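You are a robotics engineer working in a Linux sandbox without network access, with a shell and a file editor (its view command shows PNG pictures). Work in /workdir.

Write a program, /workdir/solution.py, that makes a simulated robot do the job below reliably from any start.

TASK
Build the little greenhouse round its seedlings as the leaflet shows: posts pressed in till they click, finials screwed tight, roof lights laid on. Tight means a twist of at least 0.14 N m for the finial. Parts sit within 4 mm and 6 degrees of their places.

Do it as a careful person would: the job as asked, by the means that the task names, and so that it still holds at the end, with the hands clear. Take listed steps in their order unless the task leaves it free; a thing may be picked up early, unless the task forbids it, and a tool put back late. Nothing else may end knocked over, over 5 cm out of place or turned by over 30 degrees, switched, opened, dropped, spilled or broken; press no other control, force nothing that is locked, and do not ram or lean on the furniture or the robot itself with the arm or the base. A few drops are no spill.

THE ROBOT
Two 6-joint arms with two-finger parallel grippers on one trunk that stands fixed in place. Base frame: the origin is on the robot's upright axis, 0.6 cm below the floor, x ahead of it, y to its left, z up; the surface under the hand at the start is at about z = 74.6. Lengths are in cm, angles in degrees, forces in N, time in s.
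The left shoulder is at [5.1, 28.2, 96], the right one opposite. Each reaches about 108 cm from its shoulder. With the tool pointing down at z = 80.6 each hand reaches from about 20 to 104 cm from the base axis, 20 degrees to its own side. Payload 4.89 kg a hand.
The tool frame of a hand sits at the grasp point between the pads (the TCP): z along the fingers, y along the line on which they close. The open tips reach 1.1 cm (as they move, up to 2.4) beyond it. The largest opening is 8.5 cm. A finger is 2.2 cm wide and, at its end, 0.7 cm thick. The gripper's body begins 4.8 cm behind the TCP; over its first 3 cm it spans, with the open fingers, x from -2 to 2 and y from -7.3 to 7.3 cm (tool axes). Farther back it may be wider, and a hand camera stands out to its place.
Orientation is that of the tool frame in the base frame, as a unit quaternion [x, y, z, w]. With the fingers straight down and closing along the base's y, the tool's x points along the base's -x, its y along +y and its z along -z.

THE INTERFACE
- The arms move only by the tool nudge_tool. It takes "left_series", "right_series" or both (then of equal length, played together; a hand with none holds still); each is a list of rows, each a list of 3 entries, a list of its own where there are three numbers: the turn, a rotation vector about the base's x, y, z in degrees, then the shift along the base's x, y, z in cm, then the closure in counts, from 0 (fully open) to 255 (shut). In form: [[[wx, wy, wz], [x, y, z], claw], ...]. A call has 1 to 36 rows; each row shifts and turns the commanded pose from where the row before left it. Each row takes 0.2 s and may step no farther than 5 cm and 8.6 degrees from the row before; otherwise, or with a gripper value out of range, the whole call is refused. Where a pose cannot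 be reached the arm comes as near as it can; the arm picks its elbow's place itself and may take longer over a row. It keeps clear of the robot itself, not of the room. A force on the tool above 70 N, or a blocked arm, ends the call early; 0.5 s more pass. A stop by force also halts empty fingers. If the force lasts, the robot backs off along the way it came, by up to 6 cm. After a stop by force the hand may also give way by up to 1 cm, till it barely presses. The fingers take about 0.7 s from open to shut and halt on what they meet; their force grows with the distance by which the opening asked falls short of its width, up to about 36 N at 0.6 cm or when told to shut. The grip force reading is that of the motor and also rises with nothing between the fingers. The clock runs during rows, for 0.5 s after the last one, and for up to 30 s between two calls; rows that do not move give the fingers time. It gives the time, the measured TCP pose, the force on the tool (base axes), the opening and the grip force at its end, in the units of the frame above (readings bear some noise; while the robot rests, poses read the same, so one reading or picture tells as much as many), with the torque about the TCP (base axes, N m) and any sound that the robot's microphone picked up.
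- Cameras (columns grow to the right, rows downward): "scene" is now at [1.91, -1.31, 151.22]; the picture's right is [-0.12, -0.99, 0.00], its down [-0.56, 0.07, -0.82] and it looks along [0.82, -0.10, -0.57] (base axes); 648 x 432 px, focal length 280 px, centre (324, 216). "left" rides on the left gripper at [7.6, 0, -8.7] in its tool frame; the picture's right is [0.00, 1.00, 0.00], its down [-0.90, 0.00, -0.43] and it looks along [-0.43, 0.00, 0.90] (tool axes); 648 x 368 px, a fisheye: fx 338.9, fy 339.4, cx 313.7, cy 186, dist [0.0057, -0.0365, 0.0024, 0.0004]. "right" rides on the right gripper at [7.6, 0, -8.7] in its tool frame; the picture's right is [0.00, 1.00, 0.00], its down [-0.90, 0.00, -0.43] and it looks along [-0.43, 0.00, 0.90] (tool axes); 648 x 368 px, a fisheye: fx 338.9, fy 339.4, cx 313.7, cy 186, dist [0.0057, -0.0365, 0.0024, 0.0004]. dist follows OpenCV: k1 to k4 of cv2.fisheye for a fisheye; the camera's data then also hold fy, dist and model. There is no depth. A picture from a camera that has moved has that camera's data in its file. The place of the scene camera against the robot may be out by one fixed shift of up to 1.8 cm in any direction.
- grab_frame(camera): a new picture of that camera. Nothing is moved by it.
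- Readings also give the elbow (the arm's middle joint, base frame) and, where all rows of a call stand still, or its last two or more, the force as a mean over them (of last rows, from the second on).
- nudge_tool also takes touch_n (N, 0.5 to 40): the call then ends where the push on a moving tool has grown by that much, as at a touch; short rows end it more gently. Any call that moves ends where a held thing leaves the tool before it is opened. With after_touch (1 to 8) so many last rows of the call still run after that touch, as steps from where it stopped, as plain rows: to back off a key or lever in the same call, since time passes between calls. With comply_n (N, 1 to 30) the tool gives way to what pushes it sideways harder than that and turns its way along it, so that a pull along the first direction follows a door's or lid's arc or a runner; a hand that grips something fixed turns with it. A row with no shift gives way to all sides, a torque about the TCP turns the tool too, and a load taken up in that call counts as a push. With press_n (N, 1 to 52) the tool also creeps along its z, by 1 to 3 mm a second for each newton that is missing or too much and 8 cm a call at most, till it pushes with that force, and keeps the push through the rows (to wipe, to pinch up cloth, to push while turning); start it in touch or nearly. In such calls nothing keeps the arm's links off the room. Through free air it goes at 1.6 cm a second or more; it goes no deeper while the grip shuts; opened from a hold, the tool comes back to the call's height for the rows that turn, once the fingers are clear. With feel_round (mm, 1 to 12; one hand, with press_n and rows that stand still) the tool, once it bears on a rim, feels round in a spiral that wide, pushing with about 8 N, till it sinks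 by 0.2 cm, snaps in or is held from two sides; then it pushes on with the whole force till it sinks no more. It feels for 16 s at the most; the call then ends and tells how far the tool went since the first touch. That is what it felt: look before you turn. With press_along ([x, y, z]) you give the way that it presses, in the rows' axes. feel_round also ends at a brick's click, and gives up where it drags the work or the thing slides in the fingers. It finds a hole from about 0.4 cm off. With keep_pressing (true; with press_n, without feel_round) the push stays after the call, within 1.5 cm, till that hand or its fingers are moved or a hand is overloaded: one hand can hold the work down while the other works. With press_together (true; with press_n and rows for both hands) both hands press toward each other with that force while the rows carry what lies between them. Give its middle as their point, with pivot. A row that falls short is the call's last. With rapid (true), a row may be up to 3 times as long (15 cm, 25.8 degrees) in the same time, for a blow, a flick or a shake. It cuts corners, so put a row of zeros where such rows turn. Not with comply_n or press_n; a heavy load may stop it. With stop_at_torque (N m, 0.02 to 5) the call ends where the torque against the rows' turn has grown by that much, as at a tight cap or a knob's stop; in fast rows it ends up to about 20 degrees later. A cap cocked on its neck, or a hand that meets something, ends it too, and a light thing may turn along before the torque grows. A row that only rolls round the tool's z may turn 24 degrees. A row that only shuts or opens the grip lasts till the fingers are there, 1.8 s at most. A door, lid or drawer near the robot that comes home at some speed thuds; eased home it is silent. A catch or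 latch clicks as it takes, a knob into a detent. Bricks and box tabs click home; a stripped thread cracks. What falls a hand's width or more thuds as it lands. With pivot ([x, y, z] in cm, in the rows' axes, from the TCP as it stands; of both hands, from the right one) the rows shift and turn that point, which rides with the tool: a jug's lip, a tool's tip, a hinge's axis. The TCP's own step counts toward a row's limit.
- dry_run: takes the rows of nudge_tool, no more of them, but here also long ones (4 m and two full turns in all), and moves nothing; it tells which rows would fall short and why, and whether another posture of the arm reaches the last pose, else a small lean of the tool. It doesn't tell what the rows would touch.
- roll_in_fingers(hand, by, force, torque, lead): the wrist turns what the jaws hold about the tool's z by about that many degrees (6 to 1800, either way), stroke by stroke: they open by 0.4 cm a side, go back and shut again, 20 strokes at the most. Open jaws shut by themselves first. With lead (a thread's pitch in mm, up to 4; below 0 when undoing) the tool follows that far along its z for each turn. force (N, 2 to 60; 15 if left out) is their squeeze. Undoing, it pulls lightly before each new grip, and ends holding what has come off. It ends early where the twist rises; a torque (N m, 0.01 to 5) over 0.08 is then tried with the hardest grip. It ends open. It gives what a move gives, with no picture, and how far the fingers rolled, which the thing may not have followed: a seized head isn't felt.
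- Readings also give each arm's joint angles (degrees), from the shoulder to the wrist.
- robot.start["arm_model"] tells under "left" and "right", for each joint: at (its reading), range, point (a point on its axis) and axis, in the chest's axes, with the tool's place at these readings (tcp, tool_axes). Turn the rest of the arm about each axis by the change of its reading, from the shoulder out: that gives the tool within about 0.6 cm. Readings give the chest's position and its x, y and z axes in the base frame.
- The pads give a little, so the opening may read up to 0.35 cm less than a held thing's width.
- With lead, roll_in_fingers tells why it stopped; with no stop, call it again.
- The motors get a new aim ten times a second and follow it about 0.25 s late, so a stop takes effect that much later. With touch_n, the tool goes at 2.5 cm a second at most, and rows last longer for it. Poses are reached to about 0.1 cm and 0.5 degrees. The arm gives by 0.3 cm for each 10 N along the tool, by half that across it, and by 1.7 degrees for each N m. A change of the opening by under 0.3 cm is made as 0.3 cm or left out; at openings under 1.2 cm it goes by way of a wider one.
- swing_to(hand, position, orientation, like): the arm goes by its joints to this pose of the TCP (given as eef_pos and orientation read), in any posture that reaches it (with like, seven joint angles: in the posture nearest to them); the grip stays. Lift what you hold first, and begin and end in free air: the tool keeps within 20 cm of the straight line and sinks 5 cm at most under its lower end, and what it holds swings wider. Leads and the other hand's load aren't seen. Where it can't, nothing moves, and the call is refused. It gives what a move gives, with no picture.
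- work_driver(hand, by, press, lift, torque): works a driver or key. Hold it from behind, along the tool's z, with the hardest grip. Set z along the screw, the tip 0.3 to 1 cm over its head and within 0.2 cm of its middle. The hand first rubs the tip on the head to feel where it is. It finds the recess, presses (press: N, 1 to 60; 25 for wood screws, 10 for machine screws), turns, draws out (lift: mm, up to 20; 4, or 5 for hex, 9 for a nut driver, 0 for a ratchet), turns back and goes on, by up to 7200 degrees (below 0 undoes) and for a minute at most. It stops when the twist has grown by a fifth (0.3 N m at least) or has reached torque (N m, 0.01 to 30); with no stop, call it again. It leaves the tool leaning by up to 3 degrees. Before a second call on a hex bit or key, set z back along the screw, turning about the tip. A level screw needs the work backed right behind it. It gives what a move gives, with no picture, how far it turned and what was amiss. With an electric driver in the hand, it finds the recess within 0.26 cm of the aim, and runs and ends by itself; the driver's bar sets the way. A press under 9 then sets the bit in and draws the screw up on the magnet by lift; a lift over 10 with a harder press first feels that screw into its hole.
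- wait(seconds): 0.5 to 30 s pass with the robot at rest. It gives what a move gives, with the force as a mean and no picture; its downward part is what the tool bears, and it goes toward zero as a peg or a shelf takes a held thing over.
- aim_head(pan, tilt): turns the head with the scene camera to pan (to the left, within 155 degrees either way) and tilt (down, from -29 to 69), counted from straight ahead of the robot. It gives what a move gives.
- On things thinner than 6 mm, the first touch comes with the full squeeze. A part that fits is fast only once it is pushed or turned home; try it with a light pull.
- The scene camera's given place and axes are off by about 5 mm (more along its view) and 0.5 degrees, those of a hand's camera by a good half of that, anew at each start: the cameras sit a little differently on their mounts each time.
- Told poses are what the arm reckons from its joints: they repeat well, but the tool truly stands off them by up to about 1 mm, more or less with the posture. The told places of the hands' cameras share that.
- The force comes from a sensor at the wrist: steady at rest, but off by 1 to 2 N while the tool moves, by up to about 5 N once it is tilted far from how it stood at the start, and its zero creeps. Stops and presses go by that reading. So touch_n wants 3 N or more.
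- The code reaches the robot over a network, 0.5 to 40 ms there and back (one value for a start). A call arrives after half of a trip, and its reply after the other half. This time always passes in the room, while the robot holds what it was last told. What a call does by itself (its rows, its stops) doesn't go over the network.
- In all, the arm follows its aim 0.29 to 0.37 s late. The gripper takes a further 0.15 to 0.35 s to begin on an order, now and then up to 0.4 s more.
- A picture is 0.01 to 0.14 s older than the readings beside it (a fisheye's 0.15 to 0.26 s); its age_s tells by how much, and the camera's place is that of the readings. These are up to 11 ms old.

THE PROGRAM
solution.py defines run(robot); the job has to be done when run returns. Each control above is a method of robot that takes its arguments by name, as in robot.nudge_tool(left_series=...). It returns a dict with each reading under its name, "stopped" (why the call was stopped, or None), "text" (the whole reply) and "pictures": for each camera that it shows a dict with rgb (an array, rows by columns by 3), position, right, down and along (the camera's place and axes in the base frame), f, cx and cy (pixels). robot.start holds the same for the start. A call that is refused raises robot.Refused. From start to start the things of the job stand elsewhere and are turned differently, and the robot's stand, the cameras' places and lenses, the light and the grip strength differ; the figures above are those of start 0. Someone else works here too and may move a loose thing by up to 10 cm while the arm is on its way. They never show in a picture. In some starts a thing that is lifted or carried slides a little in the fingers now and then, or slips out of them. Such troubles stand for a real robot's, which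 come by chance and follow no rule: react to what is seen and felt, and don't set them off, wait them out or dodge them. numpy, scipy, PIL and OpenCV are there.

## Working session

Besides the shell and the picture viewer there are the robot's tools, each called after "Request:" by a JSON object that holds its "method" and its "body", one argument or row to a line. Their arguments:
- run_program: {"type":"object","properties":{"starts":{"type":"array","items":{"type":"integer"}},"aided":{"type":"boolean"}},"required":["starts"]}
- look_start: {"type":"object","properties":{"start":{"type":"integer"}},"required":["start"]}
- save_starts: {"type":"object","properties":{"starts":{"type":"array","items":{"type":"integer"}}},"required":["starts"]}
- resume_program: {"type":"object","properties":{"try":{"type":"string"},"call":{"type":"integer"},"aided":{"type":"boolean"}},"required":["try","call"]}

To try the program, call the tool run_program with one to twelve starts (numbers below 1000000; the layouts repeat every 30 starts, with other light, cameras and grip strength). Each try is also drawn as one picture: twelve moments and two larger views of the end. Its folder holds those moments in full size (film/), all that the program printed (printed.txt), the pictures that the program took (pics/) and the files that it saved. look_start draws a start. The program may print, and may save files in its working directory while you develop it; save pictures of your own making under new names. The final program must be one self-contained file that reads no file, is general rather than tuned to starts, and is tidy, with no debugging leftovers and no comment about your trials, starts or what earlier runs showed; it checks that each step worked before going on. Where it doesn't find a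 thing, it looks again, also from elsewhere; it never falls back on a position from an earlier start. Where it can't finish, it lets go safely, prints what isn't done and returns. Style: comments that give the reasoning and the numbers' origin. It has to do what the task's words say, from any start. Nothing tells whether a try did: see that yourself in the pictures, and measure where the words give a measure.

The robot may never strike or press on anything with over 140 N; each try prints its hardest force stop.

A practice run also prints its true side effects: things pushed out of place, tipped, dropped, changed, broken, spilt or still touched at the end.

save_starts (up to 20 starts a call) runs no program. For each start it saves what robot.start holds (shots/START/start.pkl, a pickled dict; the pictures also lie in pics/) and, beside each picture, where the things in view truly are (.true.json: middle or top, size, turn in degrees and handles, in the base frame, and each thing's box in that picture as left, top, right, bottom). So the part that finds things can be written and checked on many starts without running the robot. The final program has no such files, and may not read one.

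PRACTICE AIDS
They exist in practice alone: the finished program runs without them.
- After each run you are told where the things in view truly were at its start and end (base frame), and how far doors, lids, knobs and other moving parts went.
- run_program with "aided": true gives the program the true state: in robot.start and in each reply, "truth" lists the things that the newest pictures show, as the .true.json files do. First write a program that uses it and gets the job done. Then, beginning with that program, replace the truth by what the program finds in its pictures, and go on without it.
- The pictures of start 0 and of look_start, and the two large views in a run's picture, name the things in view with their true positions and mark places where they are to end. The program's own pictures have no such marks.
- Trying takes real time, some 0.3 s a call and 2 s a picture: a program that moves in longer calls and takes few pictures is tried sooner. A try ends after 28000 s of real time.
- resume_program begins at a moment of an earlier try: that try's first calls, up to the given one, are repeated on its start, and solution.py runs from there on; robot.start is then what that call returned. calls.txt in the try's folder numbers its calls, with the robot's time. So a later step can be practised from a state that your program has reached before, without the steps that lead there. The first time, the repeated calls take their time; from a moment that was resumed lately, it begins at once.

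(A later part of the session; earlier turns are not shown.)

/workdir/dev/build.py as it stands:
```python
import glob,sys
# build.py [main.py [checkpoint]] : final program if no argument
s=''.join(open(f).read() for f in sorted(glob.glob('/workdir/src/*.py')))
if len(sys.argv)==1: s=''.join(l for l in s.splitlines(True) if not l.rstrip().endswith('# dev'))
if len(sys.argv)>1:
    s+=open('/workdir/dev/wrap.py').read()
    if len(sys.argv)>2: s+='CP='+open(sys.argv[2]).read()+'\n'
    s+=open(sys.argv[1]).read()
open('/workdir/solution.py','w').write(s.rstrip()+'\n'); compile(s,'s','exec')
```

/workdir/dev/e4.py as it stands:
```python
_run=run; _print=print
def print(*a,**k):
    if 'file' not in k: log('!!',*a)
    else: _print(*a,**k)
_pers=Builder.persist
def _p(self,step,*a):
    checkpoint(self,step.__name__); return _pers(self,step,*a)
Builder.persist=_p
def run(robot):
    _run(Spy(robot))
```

```bash
cd /workdir && ls && wc -l src/*.py && python dev/build.py dev/e4.py && awk 'length>120' src/*.py | head && ls runs 2>/dev/null | tail -3
```

```text
dev
pics
runs
shots
solution.py
src
start0
view
   22 src/00_head.py
  100 src/10_geometry.py
  146 src/20_shapes.py
  171 src/30_edges.py
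   68 src/35_fallen.py
  211 src/40_search.py
  179 src/50_arm.py
  404 src/60_plan.py
  548 src/70_job.py
 1849 total
040_start53
040_start55
040_start58
```

```bash
cd /workdir && cat src/40_search.py
```

```text
# ---------------------------------------------------------------- finding things by their colour

CELL = 0.4      # of the maps of the table: about 3 px, from where the hands look at it
SEEN = 0.45     # a share of an outline that wood grain and clutter don't reach,
SURE = 0.78     # and one that a wrong pose of the right thing doesn't
DOUBTFUL = {'gable': 0.65, 'beam': 0.65}    # on their side, these match about half of their standing outline
TELLING_PAINT = {'leaflet': 'paper', 'plinth': 'red', 'pot': 'leaf', 'finial': 'brass',
                 'mat': 'green', 'post rack': 'green', 'post': 'green', 'gable': 'green', 'beam': 'green',
                 'pane rack': 'white', 'long pane': 'white', 'short pane': 'white', 'roof light': 'white'}


def likeness(view, paint):
    """For each pixel: how much it looks like the paint, and whether the fingers leave it free. The limits
    lie between that paint's colour and those nearest to it."""
    light, red, yellow = np.moveaxis(view.image / TRUST, -1, 0)
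    pale = ramp(abs(red), 0.17, 0.11) * ramp(yellow, 0.22, 0.14)
    like = {'table': ramp(red, 0.1, 0.16) * ramp(yellow - red, -0.07, -0.02) * ramp(yellow - red, 0.26, 0.2),
            'red': ramp(red - yellow, 0.02, 0.08) * ramp(red, 0.15, 0.22) * ramp(light, 3.8, 4.1),
            'green': ramp(red, 0.05, -0.1) * ramp(yellow, 0.5, 0.4) * ramp(yellow, 0, 0.06),
            'leaf': ramp(red, 0, -0.15) * ramp(yellow, 0.36, 0.46),
            'brass': ramp(yellow - red, 0.18, 0.3) * ramp(red, -0.05, 0.03),
            'white': pale * ramp(light, 4.85, 5.15),
            'paper': pale * ramp(light, 4.2, 4.5)}[paint]
    free = np.ones(like.shape, np.float32)
    points = view.fingers.shape.edges[:, :3]
    for side in BOTH:
        pixels = view.project(apply(view.fingers.T, points[side * points[:, 1] > 0]))
        cv2.fillConvexPoly(free, cv2.convexHull(pixels.astype(np.int32)), 0)
    return np.dstack([like * free, free]).astype(np.float32)


def layers(views, paint, xs, ys, heights):
    """For each height, a map of how much the views agree that this paint is there."""
    likes, result = [likeness(view, paint) for view in views], {}
    for z in heights:
        points = np.stack(np.meshgrid(xs, ys, z, indexing='ij'), -1)[:, :, 0]
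        total = np.zeros((len(xs), len(ys), 2))
        for view, like in zip(views, likes):
            pixels = view.project(points)
            weight = view.shows(pixels) * (40 / norm(points - view.T[:3, 3], axis=-1)) ** 4
            total += cv2.remap(like, pixels.astype(np.float32), None, cv2.INTER_LINEAR) * weight[..., None]
        result[z] = (total[..., 0] / (total[..., 1] + 1e-3)).astype(np.float32)
    return result


def pattern(things):
    """The paint of things that stand at the origin, and points just inside and just outside it."""
    paint = TELLING_PAINT[things[0].kind]
    size = max(norm(apply(t.T, t.shape.corners)[:, :2], axis=1).max() for t in things) + 2
    axis = np.arange(-size, size, CELL)
    eye = np.array([0, 0, 2000.0])
    rays = unit(np.stack(np.meshgrid(axis, axis, 0, indexing='ij'), -1).reshape(-1, 3) - eye)
    depth, seen = (a.reshape(len(axis), -1) for a in cast(things, eye, rays))
    inside = seen == PAINTS.index(paint)
    distance, nearest = ndimage.distance_transform_edt(~inside, CELL, return_indices=True)
    points = eye + rays.reshape(len(axis), -1, 3) * depth[tuple(nearest)][..., None]
    unknown = np.isfinite(depth) & (seen == PAINTS.index('other'))
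    random = np.random.default_rng(0)
    return paint, [random.permutation(points[mask])[:120] for mask in (
        inside & (ndimage.distance_transform_edt(inside | unknown, CELL) < 1.3),
        (distance > 0.7) & (distance < 1.3) & ~unknown)]


def candidates(views, paint, sets, centre, span, yaws):
    """Where within `span` of `centre` a pattern shows, the best first: (score from 0 to 1, pose)."""
    points = np.vstack(sets)
    weights = np.concatenate([np.full(len(s), sign / len(s), np.float32) for s, sign in zip(sets, (1, -1))])
    heights = centre[2] + np.round(points[:, 2] * 2) / 2
    cells = [np.rint(apply(upright(yaw=yaw), points)[:, :2] / CELL).astype(int) for yaw in yaws]
    low, high = np.min(cells, (0, 1)), np.max(cells, (0, 1))
    half = np.ceil(np.array(span) / CELL).astype(int)
    xs, ys = (centre[k] + CELL * np.arange(low[k] - half[k], high[k] + half[k] + 1) for k in (0, 1))
    maps = layers(views, paint, xs, ys, set(heights))
    scores = np.zeros((len(yaws), *(2 * half + 1)), np.float32)
    for score, offsets in zip(scores, cells):
        for (i, j), z, weight in zip(offsets - low, heights, weights):
            score += weight * maps[z][i:i + score.shape[0], j:j + score.shape[1]]
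    best = scores.max(0)
    peaks = np.argwhere((best == ndimage.maximum_filter(best, 7)) & (best > 0.12))
    return [(best[i, j], upright(*(centre[:2] + CELL * ([i, j] - half)), centre[2], yaws[scores[:, i, j].argmax()]))
            for i, j in sorted(peaks, key=lambda p: -best[tuple(p)])[:30]]


class Scene:
    """What is known to be on the table."""

    def __init__(self):
        self.table = Thing('table')
        self.things = [self.table]

    @property
    def level(self):
        return self.table.T[2, 3]

    def all(self, kind):
        return [t for t in self.things if t.kind == kind]

    def others(self, *things):
        return [t for t in self.things if t not in things and t.parent not in things]

    def without(self, *things):
        rest = copy.copy(self)
        rest.things = self.others(*things)
        return rest

    def on_table(self, points, margin=0):
        local = apply(inv(self.table.T), points)
        return (local[..., :2] > margin).all(-1) & (local[..., 0] < 66 - margin)

    def stand(self, thing):
        thing.T = upright(*thing.T[:2, 3], self.level, yaw_of(thing.T))

    def find_table(self, views, level):
        """By its front edge and its right end."""
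        sets = [np.array([(inward, y, 0) for y in range(2, 112, 2)] + [(x, inward, 0) for x in range(2, 50)])
                for inward in (0.6, -0.6)]
        found = candidates(views, 'table', sets, np.array([60, -70, level]), (22, 35), np.arange(-15, 15, 0.5))
        if not found or found[0][0] < 0.4:
            return False
        self.table.T = found[0][1]
        return True

    def find_plinth(self, views):
        """The plinth tells the table's height. Its outline only matches well once the cameras are calibrated on it."""
        plinth = Thing('plinth')
        self.things.append(plinth)
        for _, plinth.T in candidates(views, *pattern([plinth]), *self.area(plinth, None), np.arange(0, 180, 3))[:1]:
            refit(plinth, views, self.things, (0.3, 0.3, 0.8, 0, 0, 1.5))
            if self.find_table(views, plinth.T[2, 3]) and self.calibrate(views) > 0.6:
                return plinth

    def find_bystanders(self, views):
        for kind, middle in (('leaflet', (46, 64, 0)), ('mat', (24, 128, 0))):
            found = candidates(views, *pattern([Thing(kind)]), apply(self.table.T, middle), (15, 30),
                               yaw_of(self.table.T) + np.arange(-20, 21, 2))
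            self.things += [Thing(kind, T) for score, T in found[:1] if score > 0.4]

    def calibrate(self, views):
        """Fits how the cameras sit on their mounts, the table's height and all places together."""
        hands = list(dict.fromkeys(view.hand for view in views))
        loose = [t for t in self.things if not t.parent and t is not self.table]
        table, starts = self.table.T, [t.T for t in loose]
        mounts = [hand.mount for hand in hands]

        def place(x):
            self.table.T = upright(z=x[0]) @ table
            threes = iter(x[1:].reshape(-1, 3))
            for hand, mount in zip(hands, mounts):
                hand.mount = mount @ pose(next(threes), next(threes))
            for thing, start, (dx, dy, yaw) in zip(loose, starts, threes):
                thing.T = start @ upright(dx, dy, x[0], yaw)

        crisp = [t for t in self.things if t.kind not in ('table', 'leaflet', 'mat', 'pot', 'finial')]
        pairs = [(view, t) for view in views for t in [view.fingers, *crisp]]
        return align(pairs, self.things, place, [0.4] + [0.25] * 6 * len(hands) + [0.3, 0.3, 1] * len(loose))

    def follow(self, thing, views, spread, about=None, sags=()):
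        """Measures a thing again, and returns the share of its outline that matches: 0 if it is not about there.
        Unless it matches as if it had hardly moved, it is also tried lower by the `sags`, and with a wider spread."""
        before, best = thing.T, (SEEN, None)
        for sag, scale, penalty in ((0, 1, 0), *[(sag, 1, 0.08) for sag in sags], (0, 4, 0.1)):
            thing.T = upright(z=-sag) @ before
            share = refit(thing, views, self.things, scale * np.array(spread), about)
            best = max(best, (share - penalty, thing.T), key=lambda b: b[0])
            if best[0] > SURE:
                break
        thing.T = before if best[1] is None else best[1]
        return 0 if best[1] is None else best[0]

    def area(self, thing, within):
        """The middle and half sides of the patch of table round a thing; without a limit, of all of it."""
        if within:
            return np.array([*thing.middle[:2], self.level]), np.array([within, within])
        return apply(self.table.T, (33, 64, 0)), np.array([42, 68])

    def seek(self, thing, views, within=None):
        """Looks for a thing that stands upright on the table; returns its share, or 0."""
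        centre, span = self.area(thing, within)
        centre[2] -= thing.shape.corners[:, 2].min()
        group, others, before, found = family(thing, self.things), self.others(thing), thing.T, []
        yaws = [0] if thing.kind in ('pot', 'finial') else np.arange(0, 360 if thing.kind == 'pane rack' else 180, 3)
        thing.T = np.eye(4)
        for score, T in candidates(views, *pattern(group), centre, span, yaws):
            thing.T = T
            feet = (apply(t.T, 0.7 * t.shape.edges[:, :3] + 0.3 * t.shape.middle) * (1, 1, 0) for t in group)
            taken = any(np.mean(gaps(others, foot + (0, 0, self.level + 0.2)) < 0) >= 0.25 for foot in feet)
            if len(found) < 5 and self.on_table(T[:3, 3]) and not taken:
                share = refit(thing, views, self.things, (0.3, 0.3, 0, 0, 0, 1.5))
                found.append((score * share * (share > SEEN), share, thing.T))
                log('seek', thing.kind, score, share)  # dev
        _, share, thing.T = max([(0.15, 0, before)] + found, key=lambda f: f[0])
        return share

    def seek_fallen(self, part, views, within=None):
        """Looks for a part however it lies; returns its share, or 0."""
        before, found = part.T, []
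        for score, part.T in tumbled_poses(self, part, views, *self.area(part, within))[:12]:
            share = refit(part, views, self.things, [0.3] * 3 + [25 / part.shape.radius] * 3, pose(part.middle))
            found.append((score * share * (share > SEEN), share, part.T))
            log('fallen', part.kind, score, share, part.middle, part.T[:3, 2])  # dev
        _, share, part.T = max([(0.1, 0, before)] + found, key=lambda f: f[0])
        return share

    def add(self, kind, views):
        thing = Thing(kind)
        self.things += [thing] + [Thing(part, T, thing) for part, T in RACKS.get(kind, [])]
        if self.seek(thing, views):
            return thing
        self.things = self.others(thing)
```

```bash
cd /workdir && cat src/70_job.py
```

```text
# ---------------------------------------------------------------- the job

KIT = ['beam', 'pane rack', 'post rack'] + 2 * ['gable'] + 2 * ['roof light'] + 5 * ['pot'] + 2 * ['finial']


class Builder:
    def __init__(self, robot):
        self.scene = Scene()
        self.hands = {name: Hand(robot, name) for name in SIDES}
        self.busy, self.house = 'left', None
        self.lost = None    # a thing that has to be found again before the work goes on
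        self.homes = {}     # where things stood before they were slid
        self.outlooks = itertools.cycle(((0, 0), (6, -12), (-6, 12)))
        self.to_do = {kind: list(places) for kind, places in STEPS.items()}

    # ---- getting about

    def travel(self, hand, goal, **care):
        """Goes up, across and down, as low as leaves 2 cm round the hand and its load."""
        points = gripper_points(hand.width, max(hand.width, 8.5 * (1 - hand.closure / 255)))
        if hand.load:
            points = np.vstack([points, apply(hand.load.local, hand.load.shape.rim)])
        things, start, goal = self.scene.others(hand), hand.T, within_reach(hand.side, goal)
        best = -np.inf, None
        for rise, back in sorted(itertools.product(range(0, 27, 3), (0, 8, 16)), key=sum):
            top = min(start[2, 3], goal[2, 3]) + rise
            ends = [within_reach(hand.side, raised(T, max(0, top - T[2, 3]))) for T in (start, goal)]
            way = [ends[0], *[upright(-back) @ T for T in ends if back], ends[1]]
            least = min(room_round(things, hand.side, T, points)
                        for a, b in zip(way, way[1:]) for T in between(hand.side, a, b, 2))
            best = max(best, (least, way), key=lambda b: b[0])
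            if least > 2:
                break
        if best[0] < 0.1:
            raise Trouble('there is no free way')
        hand.move(*best[1], goal, **care)

    def park(self, hand):
        self.travel(hand, parked(hand.side))

    def use(self, name):
        """The hand of that name, with the other one out of its way."""
        if self.busy != name:
            self.park(self.hands['left' if name == 'right' else 'right'])
            self.busy = name
        return self.hands[name]

    def look_at(self, target, distance, name):
        """A picture from above, or at a slant where the arm is too short for that."""
        hand = self.use(name)
        for tilt in range(0, 41, 5):
            # The part of the picture that the fingers leave free is centred 14 degrees off the tool's axis.
            T = pose(target, (0, -tilt, 0)) @ DOWN @ pose((0.24 * distance - 7.7, 0, 8.6 - 0.97 * distance))
            while elbow_room(self.scene, hand.side, posture(hand.side, T)[2]) < 2 and abs(T[1, 3]) > 1:
                T = upright(y=-np.sign(T[1, 3])) @ T
            if posture(hand.side, T)[0] < 79:
                break
        while room_round(self.scene.things[1:], hand.side, T, gripper_points(8.5, 8.5)) < 2:
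            T = raised(T, 1)
        hand.closure = 0
        self.travel(hand, T)
        return hand.look()

    # ---- finding the things

    def look_all_over(self):
        """Pictures of the whole table, each time from somewhat other places."""
        rounds = {'right': ((14, 26), (42, 26), (40, 58), (16, 58)), 'left': ((14, 98), (38, 98), (38, 66), (16, 66))}
        corner = self.scene.table.T @ upright(*next(self.outlooks))
        return [self.look_at(apply(corner, (x, y, 0)), 44, name) for name in rounds for x, y in rounds[name]]

    def survey(self):
        """Finds the table from over its front edge, then everything on it."""
        scene = self.scene = Scene()
        views, self.busy = [], 'left'
        for x, y in ((60, 22), (52, 28), (70, 20)):
            for hand in self.hands.values():
                hand.move(raised(hand.T, max(0, 104 - hand.T[2, 3])), upright(x, y * hand.side, 110) @ DOWN)
                views.append(hand.look())
            if scene.find_table(views, 74):     # give or take the 1 cm by which the robot's stand varies
                break
        else:
            raise Trouble('the table is not seen')
        views += self.look_all_over()
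        self.house = scene.find_plinth(views)
        if not self.house:
            raise Trouble('the plinth is not seen')
        scene.find_bystanders(views)
        missing = [kind for kind in KIT if not scene.add(kind, views)]
        if missing:
            views += self.look_all_over()
        for kind in missing:
            if not scene.add(kind, views):
                raise Trouble(f'a {kind} is not seen')
        scene.calibrate(views)

    def play_of(self, thing):
        """How far off a thing is likely to be. What doesn't stand on the table top may also lean."""
        lean = 0.6 * bool(thing.parent or thing.T[2, 3] > self.scene.level + 0.4)
        return np.array([0.15, 0.15, 0, lean, lean, 0.75])

    def track(self, thing, views):
        if not self.scene.follow(thing, views, self.play_of(thing)):
            self.lost = thing
            raise Trouble(f'the {thing.kind} is not where it was')

    def look_round(self, thing, distance):
        centre = self.scene.area(thing, 1)[0]
        name = 'left' if centre[1] > 0 else 'right'
        return [self.look_at(centre + (x * distance, y, 0), distance, name)
                for x, y in ((0, 0), (-0.2, 12), (0.15, -12))]

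    def search(self, thing, views):
        """Looks for a thing near where it was, then all over the table; a closer look has to bear out the find."""
        scene, before, best = self.scene, thing.T, (0,)
        for within in (18, None):
            for seek in (scene.seek, scene.seek_fallen)[:1 + (thing.kind in STEPS)]:
                if best[0] <= DOUBTFUL.get(thing.kind, 0) and seek(thing, views, within):
                    close = self.look_round(thing, 24 + thing.shape.radius)
                    best = max(best, (seek(thing, close, 3), thing.T, close), key=lambda b: b[0])
                thing.T = before
            if best[0]:
                _, thing.T, close = best
                if thing.kind in STEPS:
                    bed_down(scene, thing)
                    tell_ends(scene, thing, close)
                return True
            views = within and self.look_all_over()

    def find_again(self, thing):
        """Looks from three sides at where a thing was, and measures all that stands there."""
        scene, views = self.scene, self.look_round(thing, 44)
        near = [t for t in scene.others(thing) if norm((t.middle - thing.middle)[:2]) < 18
                and t.kind in HANDLING and t.parent is not self.house]

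        def gone(t):
            lean = 2 * self.play_of(t)[3]
            share = scene.follow(t, views, (0.15, 0.15, 0 if t.parent else 0.1 * lean, lean, lean, 1))
            if t.kind in STEPS and not t.parent:
                bed_down(scene, t)
            return share <= DOUBTFUL.get(t.kind, 0) * (not lean)

        # From this far off, a toppled finial looks like a standing one.
        missing, rack = [t for t in [*near, thing] if gone(t) or t is thing and t.kind == 'finial'], thing.parent
        for other in missing:
            if other is not thing and not other.parent:
                scene.seek(other, views, 12)    # it may only be hidden, and will be looked for in its turn
        if thing not in missing:
            return
        if rack and set(family(rack, scene.things)[1:]) <= set(missing) and self.search(rack, views):
            if scene.follow(thing, [self.hands[self.busy].look()], self.play_of(thing)):
                return
        thing.attach(None)
        if not self.search(thing, views):
            thing.attach(rack)
            raise Trouble(f'a {thing.kind} is not seen')

    # ---- handling

    def grasp(self, part, carry):
        """Shuts the fingers on a part, and returns the hand."""
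        hand, grasp, width = self.use(carry.arm), carry.take_turn @ carry.grasp.T, carry.grasp.width
        before = part.T @ grasp
        way_out = unit((0, 0, 1) - before[2, 1] * before[:3, 1])     # upward between the pads
        part.tried.append(carry.choice)
        hand.ask_for(width + 1.4)
        self.travel(hand, pose(8 * way_out) @ before)
        # The part may be moved while the hand is on its way, so it looks again just before going in.
        for _ in range(2):
            self.track(part, [hand.look()])
            goal = part.T @ grasp
            if norm((goal - before)[:3, 3]) > 0.8:
                raise Trouble(f'the {part.kind} has moved')
            hand.move(within_reach(hand.side, pose(APPROACH * way_out) @ goal))
        self.lost = part
        if not hand.feel(goal, 0.4):
            hand.settle(goal, within=0.08)
        if norm((hand.T - goal)[:3, 3]) > 0.5:
            hand.move(pose(4 * way_out) @ hand.T)
            raise Trouble(f'the arm meets something on its way to the {part.kind}')
        hand.open_to(0)
        if abs(hand.width - width) > min(0.35, width / 2):      # the pads give by up to 0.35
            self.let_go(hand)
            raise Trouble(f'the fingers have missed the {part.kind}')
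        self.lost = None
        return hand

    def pick_up(self, part, carry):
        hand = self.grasp(part, carry)
        start, rack = hand.origin = part.T @ carry.take_turn, part.parent
        # The pads centre the part between them and square it with their faces.
        off = inv(hand.T) @ start @ carry.grasp.T
        part.parent, hand.load = hand, part
        part.local = hand.grip = pose(off[:3, 3] * (1, 0, 1), turn_of(off) * (0, 1, 0)) @ inv(carry.grasp.T)
        # A part that leans in its rack is straightened, or it would jam there and take the rack along.
        straight = hand.T
        if part.kind in RACKED and not part.toppled:
            straight = upright(*part.T[:3, 3], yaw_of(part.T)) @ inv(part.local)
        # A pane that sits wrong in the house has to be drawn out of its grooves.
        lift = APPROACH if rack else max(APPROACH, HANDLING[part.kind].entry + 1)
        hand.move(straight, within_reach(hand.side, raised(straight, lift)), step=1.5)
        return hand

    def let_go(self, hand, parent=None):
        if hand.load:
            hand.load.attach(parent)
        hand.load = hand.origin = None
        if hand.closure == 255:
            hand.open_to(hand.width + 1)
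        hand.move(within_reach(hand.side, raised(hand.T, APPROACH)), step=1.5)

    def put_down(self, hand, spot, parent=None, **care):
        part = hand.load
        goal = spot @ inv(part.local)
        self.travel(hand, raised(goal, 3), **care)
        hand.settle(within_reach(hand.side, raised(goal, 2.5)), within=0.1)
        hand.feel(raised(goal, 0.5), 0.5) or hand.feel(raised(goal, -0.5))
        if parent and (hand.T - goal)[2, 3] > 0.6:
            hand.feel_in(2)
        self.let_go(hand, parent)
        part.T = spot

    def recover(self):
        """After a step that failed: frees the hand, and finds what has got lost."""
        hand = self.hands[self.busy]
        part, origin = hand.load, hand.origin
        if part:
            hand.order('wait', seconds=0.5)     # by now emptied fingers have shut
            if hand.empty or not origin:
                self.lost = part
                self.let_go(hand)
                if origin and norm((part.T - origin[0])[:2, 3]) < 2:
                    part.parent, part.T = origin[1], origin[0]
                elif origin:    # till it is found it counts as under the table, where it hides nothing
                    part.T = upright(*part.T[:2, 3], self.scene.level - 20)
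            else:       # slowly, since it may hang askew, or something may hang on it
                self.put_down(hand, *origin, touch_n=15)
        if self.lost:
            self.find_again(self.lost)
            self.lost = None

    def persist(self, step, *args):
        """Does a step, clearing up and starting afresh whenever it fails."""
        for tries_left in reversed(range(8)):
            try:
                self.recover()
                return step(*args)
            except Trouble as trouble:
                print(f'{trouble}; {"trying again" if tries_left else "giving up"}')
                if not tries_left:
                    raise GivenUp(trouble) from None

    # ---- making room and bringing things within reach

    def drag(self, part):
        """Draws a fallen part out of a spot where the fingers don't fit beside it."""
        self.lost = part
        plan = part.toppled and drag_for(self.scene, part)
        if not plan:
            raise Trouble(f'the {part.kind} cannot be brought within reach')
        arm, start, end = plan
        hand = self.use(arm)
        hand.ask_for(0)
        self.travel(hand, raised(start, 3))
        hand.settle(raised(start, 1.5), within=0.1)
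        hand.feel(raised(start, -0.8))
        hand.play(between(hand.side, hand.T, end @ inv(start) @ hand.T, 0.3), press_n=4, press_along=[0, 0, -1])
        hand.move(raised(hand.T, APPROACH), step=1.5)

    def set_aside(self, part, site, places, avoid):
        """Puts a part where it is out of the way, and easier to take next time."""
        spot, fallen = spare_place(self.scene, part, site, places, avoid), part.toppled
        if spot is None:
            self.drag(part)
        else:
            carry = Carry(self.scene, part, part.T, spot, busy=self.busy)
            self.put_down(self.pick_up(part, carry), spot @ carry.put_turn)
            if not part.toppled:
                self.scene.stand(part)
        if fallen:      # it may have rolled, or fallen over again
            self.lost = part
            self.recover()

    def slide(self, thing, handle, site):
        """Slides the plinth or the pane rack over the table, after clearing its way."""
        if site is None:
            raise Trouble(f'there is no room to move the {thing.kind}')
        if np.allclose(site, thing.T):
            return
        met, swept = in_the_way(self.scene, thing, site)
        for part in met:
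            self.persist(self.set_aside, part, site if thing is self.house else self.house.T, STEPS[part.kind], swept)
        carry = Carry(self.scene, handle, handle.T, site @ inv(thing.T) @ handle.T, slide=True, busy=self.busy)
        if carry.cost == np.inf:
            raise Trouble(f'there is no room to take hold of the {thing.kind}')
        hand = self.grasp(handle, carry)
        self.homes.setdefault(thing, thing.T)
        thing.attach(hand)
        hand.load = thing
        blocked = hand.feel(site @ inv(thing.local), 0.5, 15)
        self.let_go(hand)
        self.scene.stand(thing)
        self.find_again(thing)
        if blocked or norm((thing.T - site)[:3, 3]) > 1.2 or abs(yaw_of(inv(site) @ thing.T)) > 6:
            raise Trouble(f'the {thing.kind} does not slide')

    def place_plinth(self):
        self.slide(self.house, self.house, building_site(self.scene, self.house))

    def clear_site(self):
        """Sets aside, while there is room to take them, the parts that the frame would stand in the way of."""
        site, ground = self.house.T, footprint(self.scene, [self.house])
        for part in [t for t in self.scene.things if t.kind in STEPS and not t.parent]:
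            now, later = (Carry(scene, part, part.T, part.T).cost
                          for scene in (self.scene, in_its_turn(self.scene, part.kind, site)))
            if later > now + 3:
                with contextlib.suppress(GivenUp):      # it may yet be got at when its turn comes
                    self.persist(self.set_aside, part, site, STEPS[part.kind], ground)

    def place_rack(self, kind, places):
        """Brings the next pane within reach. A short pane is the rack's handle, since those stay in it longest."""
        spare = self.stock('short pane')
        racked = [pane for pane in spare if pane.parent]
        if not racked or not all(pane.parent for pane in self.stock(kind)):
            return
        handle = min(racked, key=lambda pane: pane.local[1, 3])
        rack = handle.parent
        home = self.homes.get(rack, rack.T)
        site = rack_site(self.scene, handle, home, self.stock(kind), self.house.T @ places, len(spare) == 1)
        self.slide(rack, handle, site)

    # ---- building

    def stock(self, kind):
        return [t for t in self.scene.all(kind) if t.parent is not self.house]

    def measure(self, hand, gauged=False):
        """One picture shows both the house and the held part, so the camera's errors drop out. Says
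        whether the part is still about where the fingers took it."""
        view, part, here = hand.look(), hand.load, hand.T
        part.local = hand.grip
        # A part can only pivot between the pads and slide along them, which its weight makes it do downward.
        pads = here @ upright(z=1.3)        # about where they pinch
        pads[:3, 0] = unit(np.cross(pads[:3, 1], (0, 0, 1)))
        pads[:3, 2] = np.cross(pads[:3, 0], pads[:3, 1])
        sag, sags = (0.01, ()) if gauged else (0.12, (0.35, 0.7, 1.05, 1.4))
        play = 0.1, 0.04, sag, 0.15, part.kind != 'finial', 0.15     # a finial has to stay on the tool's axis
        if 'pane' in part.kind:
            part.T, play, sags = pivoted(part, view, pads), (0, 0.04, 0, 0.15, 0, 0), ()
        seen = self.scene.follow(part, [view], play, pads, sags)
        if not self.scene.follow(self.house, [view], self.play_of(self.house)):
            # Close up, the play between the roof's parts can spoil the match.
            hand.move(within_reach(hand.side, raised(here, 12)))
            self.track(self.house, [hand.look()])
            hand.move(here, step=2)
        return seen

    def insert(self, hand, place):
        """Lowers the held part into its place, till it is felt to have gone all the way."""
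        part = hand.load
        entry, pane = HANDLING[part.kind].entry, 'pane' in part.kind
        gauged = part.kind not in ('pot', 'roof light')                 # these two have play to spare
        # A finial's thread takes it 0.6 above home; pots and panes slide the last bit by their own weight.
        rest = 0.77 if part.kind == 'finial' else 0.6 if pane or part.kind == 'pot' else 0.3
        way_in = unit(place[:3, 2] + (0, 0, 1))                         # a roof light has to pass the beam
        foot = part.shape.corners[part.shape.corners[:, 2] < 0.1]

        def goal(height, lean=np.eye(4)):
            return within_reach(hand.side, self.house.T @ pose(height * way_in) @ place @ lean @ inv(part.local))

        def height():
            return (part.T - self.house.T @ place)[2, 3]

        def askew(shift):
            """A pane is held with its hind corner raised, so that only the one that is seen can touch."""
            return dipped(part.kind, shift, 0.8) if pane else np.eye(4)

        self.travel(hand, goal(entry + 3, askew(-0.8)))
        for _ in range(3):
            seen = self.measure(hand)
            if gauged:
                # The camera looks along the way that parts slide in the fingers. So the part is first stood
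                # on the rim beside its place: that tells how low it hangs, and how far it has to go.
                beside = upright(y=0.68) @ askew(0)     # a post's top is solid from 0.3 to 0.9 off its axis
                hand.move(goal(entry + 2.8, beside), step=1.5)
                if hand.feel(goal(entry - 1.2, beside)):
                    log('gauge', part.kind, height() - entry - beside[2, 3])  # dev
                    part.T = raised(part.T, entry + beside[2, 3] - height())
                    hand.grip = part.local
            if gauged or seen:
                # A gable would hide both its posts from the camera if it were right over them.
                hand.move(goal(entry + 0.6, upright(y=2.4 * (part.kind == 'gable')) @ askew(-0.17)), step=1.5)
            if not self.measure(hand, gauged):
                raise Trouble(f'the {part.kind} has slid in the fingers')
            hand.settle(goal(entry + 0.4, askew(-0.17)), apply(part.local, foot))
            if pane:
                # A pane has 1 mm of play along its length. So the corner that is seen dips into its groove
                # with room to spare, and is pushed lightly home there before the other one comes down.
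                if not hand.feel(goal(entry - 0.4, askew(-0.17))) or height() < entry + 0.25:
                    hand.move(goal(entry - 0.4, askew(0.1)))
                    hand.feel(goal(entry - 0.5, upright(0.1)))
                    if not hand.feel(goal(entry - 0.8)) or not hand.feel(goal(entry - 1.4)):
                        hand.feel(goal(0.5), 0.5, 8)
            elif not hand.feel(goal(entry - 0.6)):
                hand.feel(goal(-0.5))
            # A firmer push gets past chamfers and friction; failing that, the hand feels round for the way in.
            # A pane that stands on a post would only pivot in the fingers.
            for _ in range(0 if pane and height() > entry - 1.4 else 3):
                before = height()
                log('height', height())  # dev
                if before > 0.3:
                    hand.feel(goal(-0.8), 0.3, 10)
                if before - height() < 0.15:
                    break
            if height() > rest and not pane:
                hand.feel_in(entry)
            log('height', height())  # dev
            # A finial has the benefit of the doubt: if its thread has caught, lifting it would take the roof off.
            if height() < rest + 0.3 * (not gauged or part.kind == 'finial'):
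                return
            hand.move(goal(entry + 1), goal(entry + 3, askew(-0.8)), step=1.5)
        raise Trouble(f'the {part.kind} does not go in')

    def press_home(self, hand):
        """Presses no harder than it takes; a push fit may want anything up to about 40 N."""
        for force in (22, 32, 40):
            if 'snap' not in hand.sounds and not hand.feel(raised(hand.T, -3.5), 0.25, force):
                break       # it gives way in the fingers
        if 'snap' not in hand.sounds:
            hand.move(within_reach(hand.side, raised(hand.T, APPROACH)), step=1)
            raise Trouble('the post does not click')

    def screw_tight(self, hand):
        """The thread has six turns of 1 mm, so a twist that rises before five are done means a jam."""
        part, start, turns = hand.load, hand.T, 0
        hand.load = None    # the fingers open between the strokes
        for _ in range(6):
            # 0.2 N m leaves the wrist sensor's error of 0.03 well above the 0.14 asked for.
            reply = hand.order('roll_in_fingers', hand=hand.name, by=800, force=20, torque=0.2, lead=1)
            turns += reply['fingers rolled'] / 360
            tight = 'torque asked for' in str(reply['stopped'])
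            if hand.width < 1.6:    # the bare stud is 0.6 cm thick
                hand.open_to(3)
                hand.load, hand.origin = part, None
                raise Trouble('the finial has fallen off')
            hand.ask_for(hand.width)
            if tight:
                break
            hand.settle(raised(start, 0.15 - 0.1 * min(turns, 6)), within=0.08)
        done = tight and turns > 5
        if not done:
            # It is undone by count, since a pull to test whether it is off would lift the loose gable with it.
            for _ in range(2):
                hand.order('roll_in_fingers', hand=hand.name, by=-180 * (min(turns, 6) + 0.5), force=30)
            hand.settle(start, within=0.08)
            hand.open_to(0)
        hand.load = part
        if not done:
            raise Trouble('the finial does not screw tight')

    def inspect(self, hand, part, place):
        """Looks from the side, where a part that rides up at one end shows it; in doubt, from more sides."""
        views = []
        for offset in ((0, 15 * hand.side, 0), (-12, 0, 0), (0, -15 * hand.side, 0)):
            part.local = place
            views.append(self.look_at(part.middle + offset, 27, hand.name))
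            self.scene.follow(self.house, views, self.play_of(self.house))
            seen = self.scene.follow(part, views, (0.05, 0.05, 0.15, 0.5, 1, 0.3), part.T)
            off = apply(part.local, part.shape.corners) - apply(place, part.shape.corners)
            log('inspected', part.kind, seen, norm(off.mean(0)), norm(off, axis=1).max())  # dev
            # A pot can only ride up on its seat's rim, 1.2 cm high; other parts even on a gable's lip, 0.65 cm high.
            ledge = 1.2 if part.kind == 'pot' else 0.65
            if seen and norm(off.mean(0)) < 0.56 * ledge and norm(off, axis=1).max() < 0.92 * ledge:
                part.local = place
                return
        part.attach(None)
        self.lost = part
        raise Trouble(f'the {part.kind} does not sit right')

    def install(self, kind, place):
        """Fills a place with the handiest part; one that has fallen, or sits badly there, comes first."""
        def best():
            goal, parts = self.house.T @ place, self.stock(kind)
            astray = [part for part in parts if part.toppled or norm((part.T - goal)[:2, 3]) < 2.5]
            return min(((Carry(self.scene, part, part.T, goal, building=True, busy=self.busy), part)
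                        for part in astray or parts), key=lambda pair: pair[0].cost)

        carry, part = best()
        for _ in range(6):      # to make room round it, to turn it, to stand it up, and to bring it nearer
            if carry.cost == np.inf and not part.parent:
                first = first_to_move(self.scene, part)
                places = [place] if first is part else STEPS[first.kind]
                self.set_aside(first, self.house.T, places, footprint(self.scene, [self.house]))
                carry, part = best()
        if carry.cost == np.inf:
            self.lost = part
            raise Trouble(f'the {kind} cannot be brought to its place')
        hand = self.pick_up(part, carry)
        hand.sounds = ''
        self.insert(hand, place @ carry.put_turn)
        if kind == 'post':
            self.press_home(hand)
        if kind == 'finial':
            self.screw_tight(hand)
        self.let_go(hand, self.house)
        part.local = place
        if kind not in ('post', 'finial'):
            self.inspect(hand, part, place)

    def build(self):
        self.persist(self.survey)
        self.persist(self.place_plinth)
        for kind, places in self.to_do.items():
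            if kind == 'post':
                self.clear_site()
            if kind != 'pot':
                # The far places come first: nothing is in front of them yet, and the rack may still be turned.
                places.sort(key=lambda place: -norm((self.house.T @ place)[:3, 3] - arm_base(1)))
            while places:
                if 'pane' in kind:
                    self.persist(self.place_rack, kind, np.array(places))
                self.persist(self.install, kind, places[0])
                del places[0]

    def finish(self):
        """Puts down what a hand may still hold, and takes the hands clear."""
        hand = self.hands[self.busy]
        with contextlib.suppress(Trouble):
            self.recover()
        with contextlib.suppress(Trouble):
            if hand.load:
                hand.feel(raised(hand.T, -30), 0.5)
                self.let_go(hand)
        with contextlib.suppress(Trouble):
            self.park(hand)


def run(robot):
    builder = Builder(robot)
    try:
        builder.build()
        print('The greenhouse is built.')
    except GivenUp as trouble:
        left = ', '.join(f'{len(places)} x {kind}' for kind, places in builder.to_do.items() if places)
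        print(f'Not finished, since {trouble}. Still to be fitted: {left}.')
    builder.finish()
```

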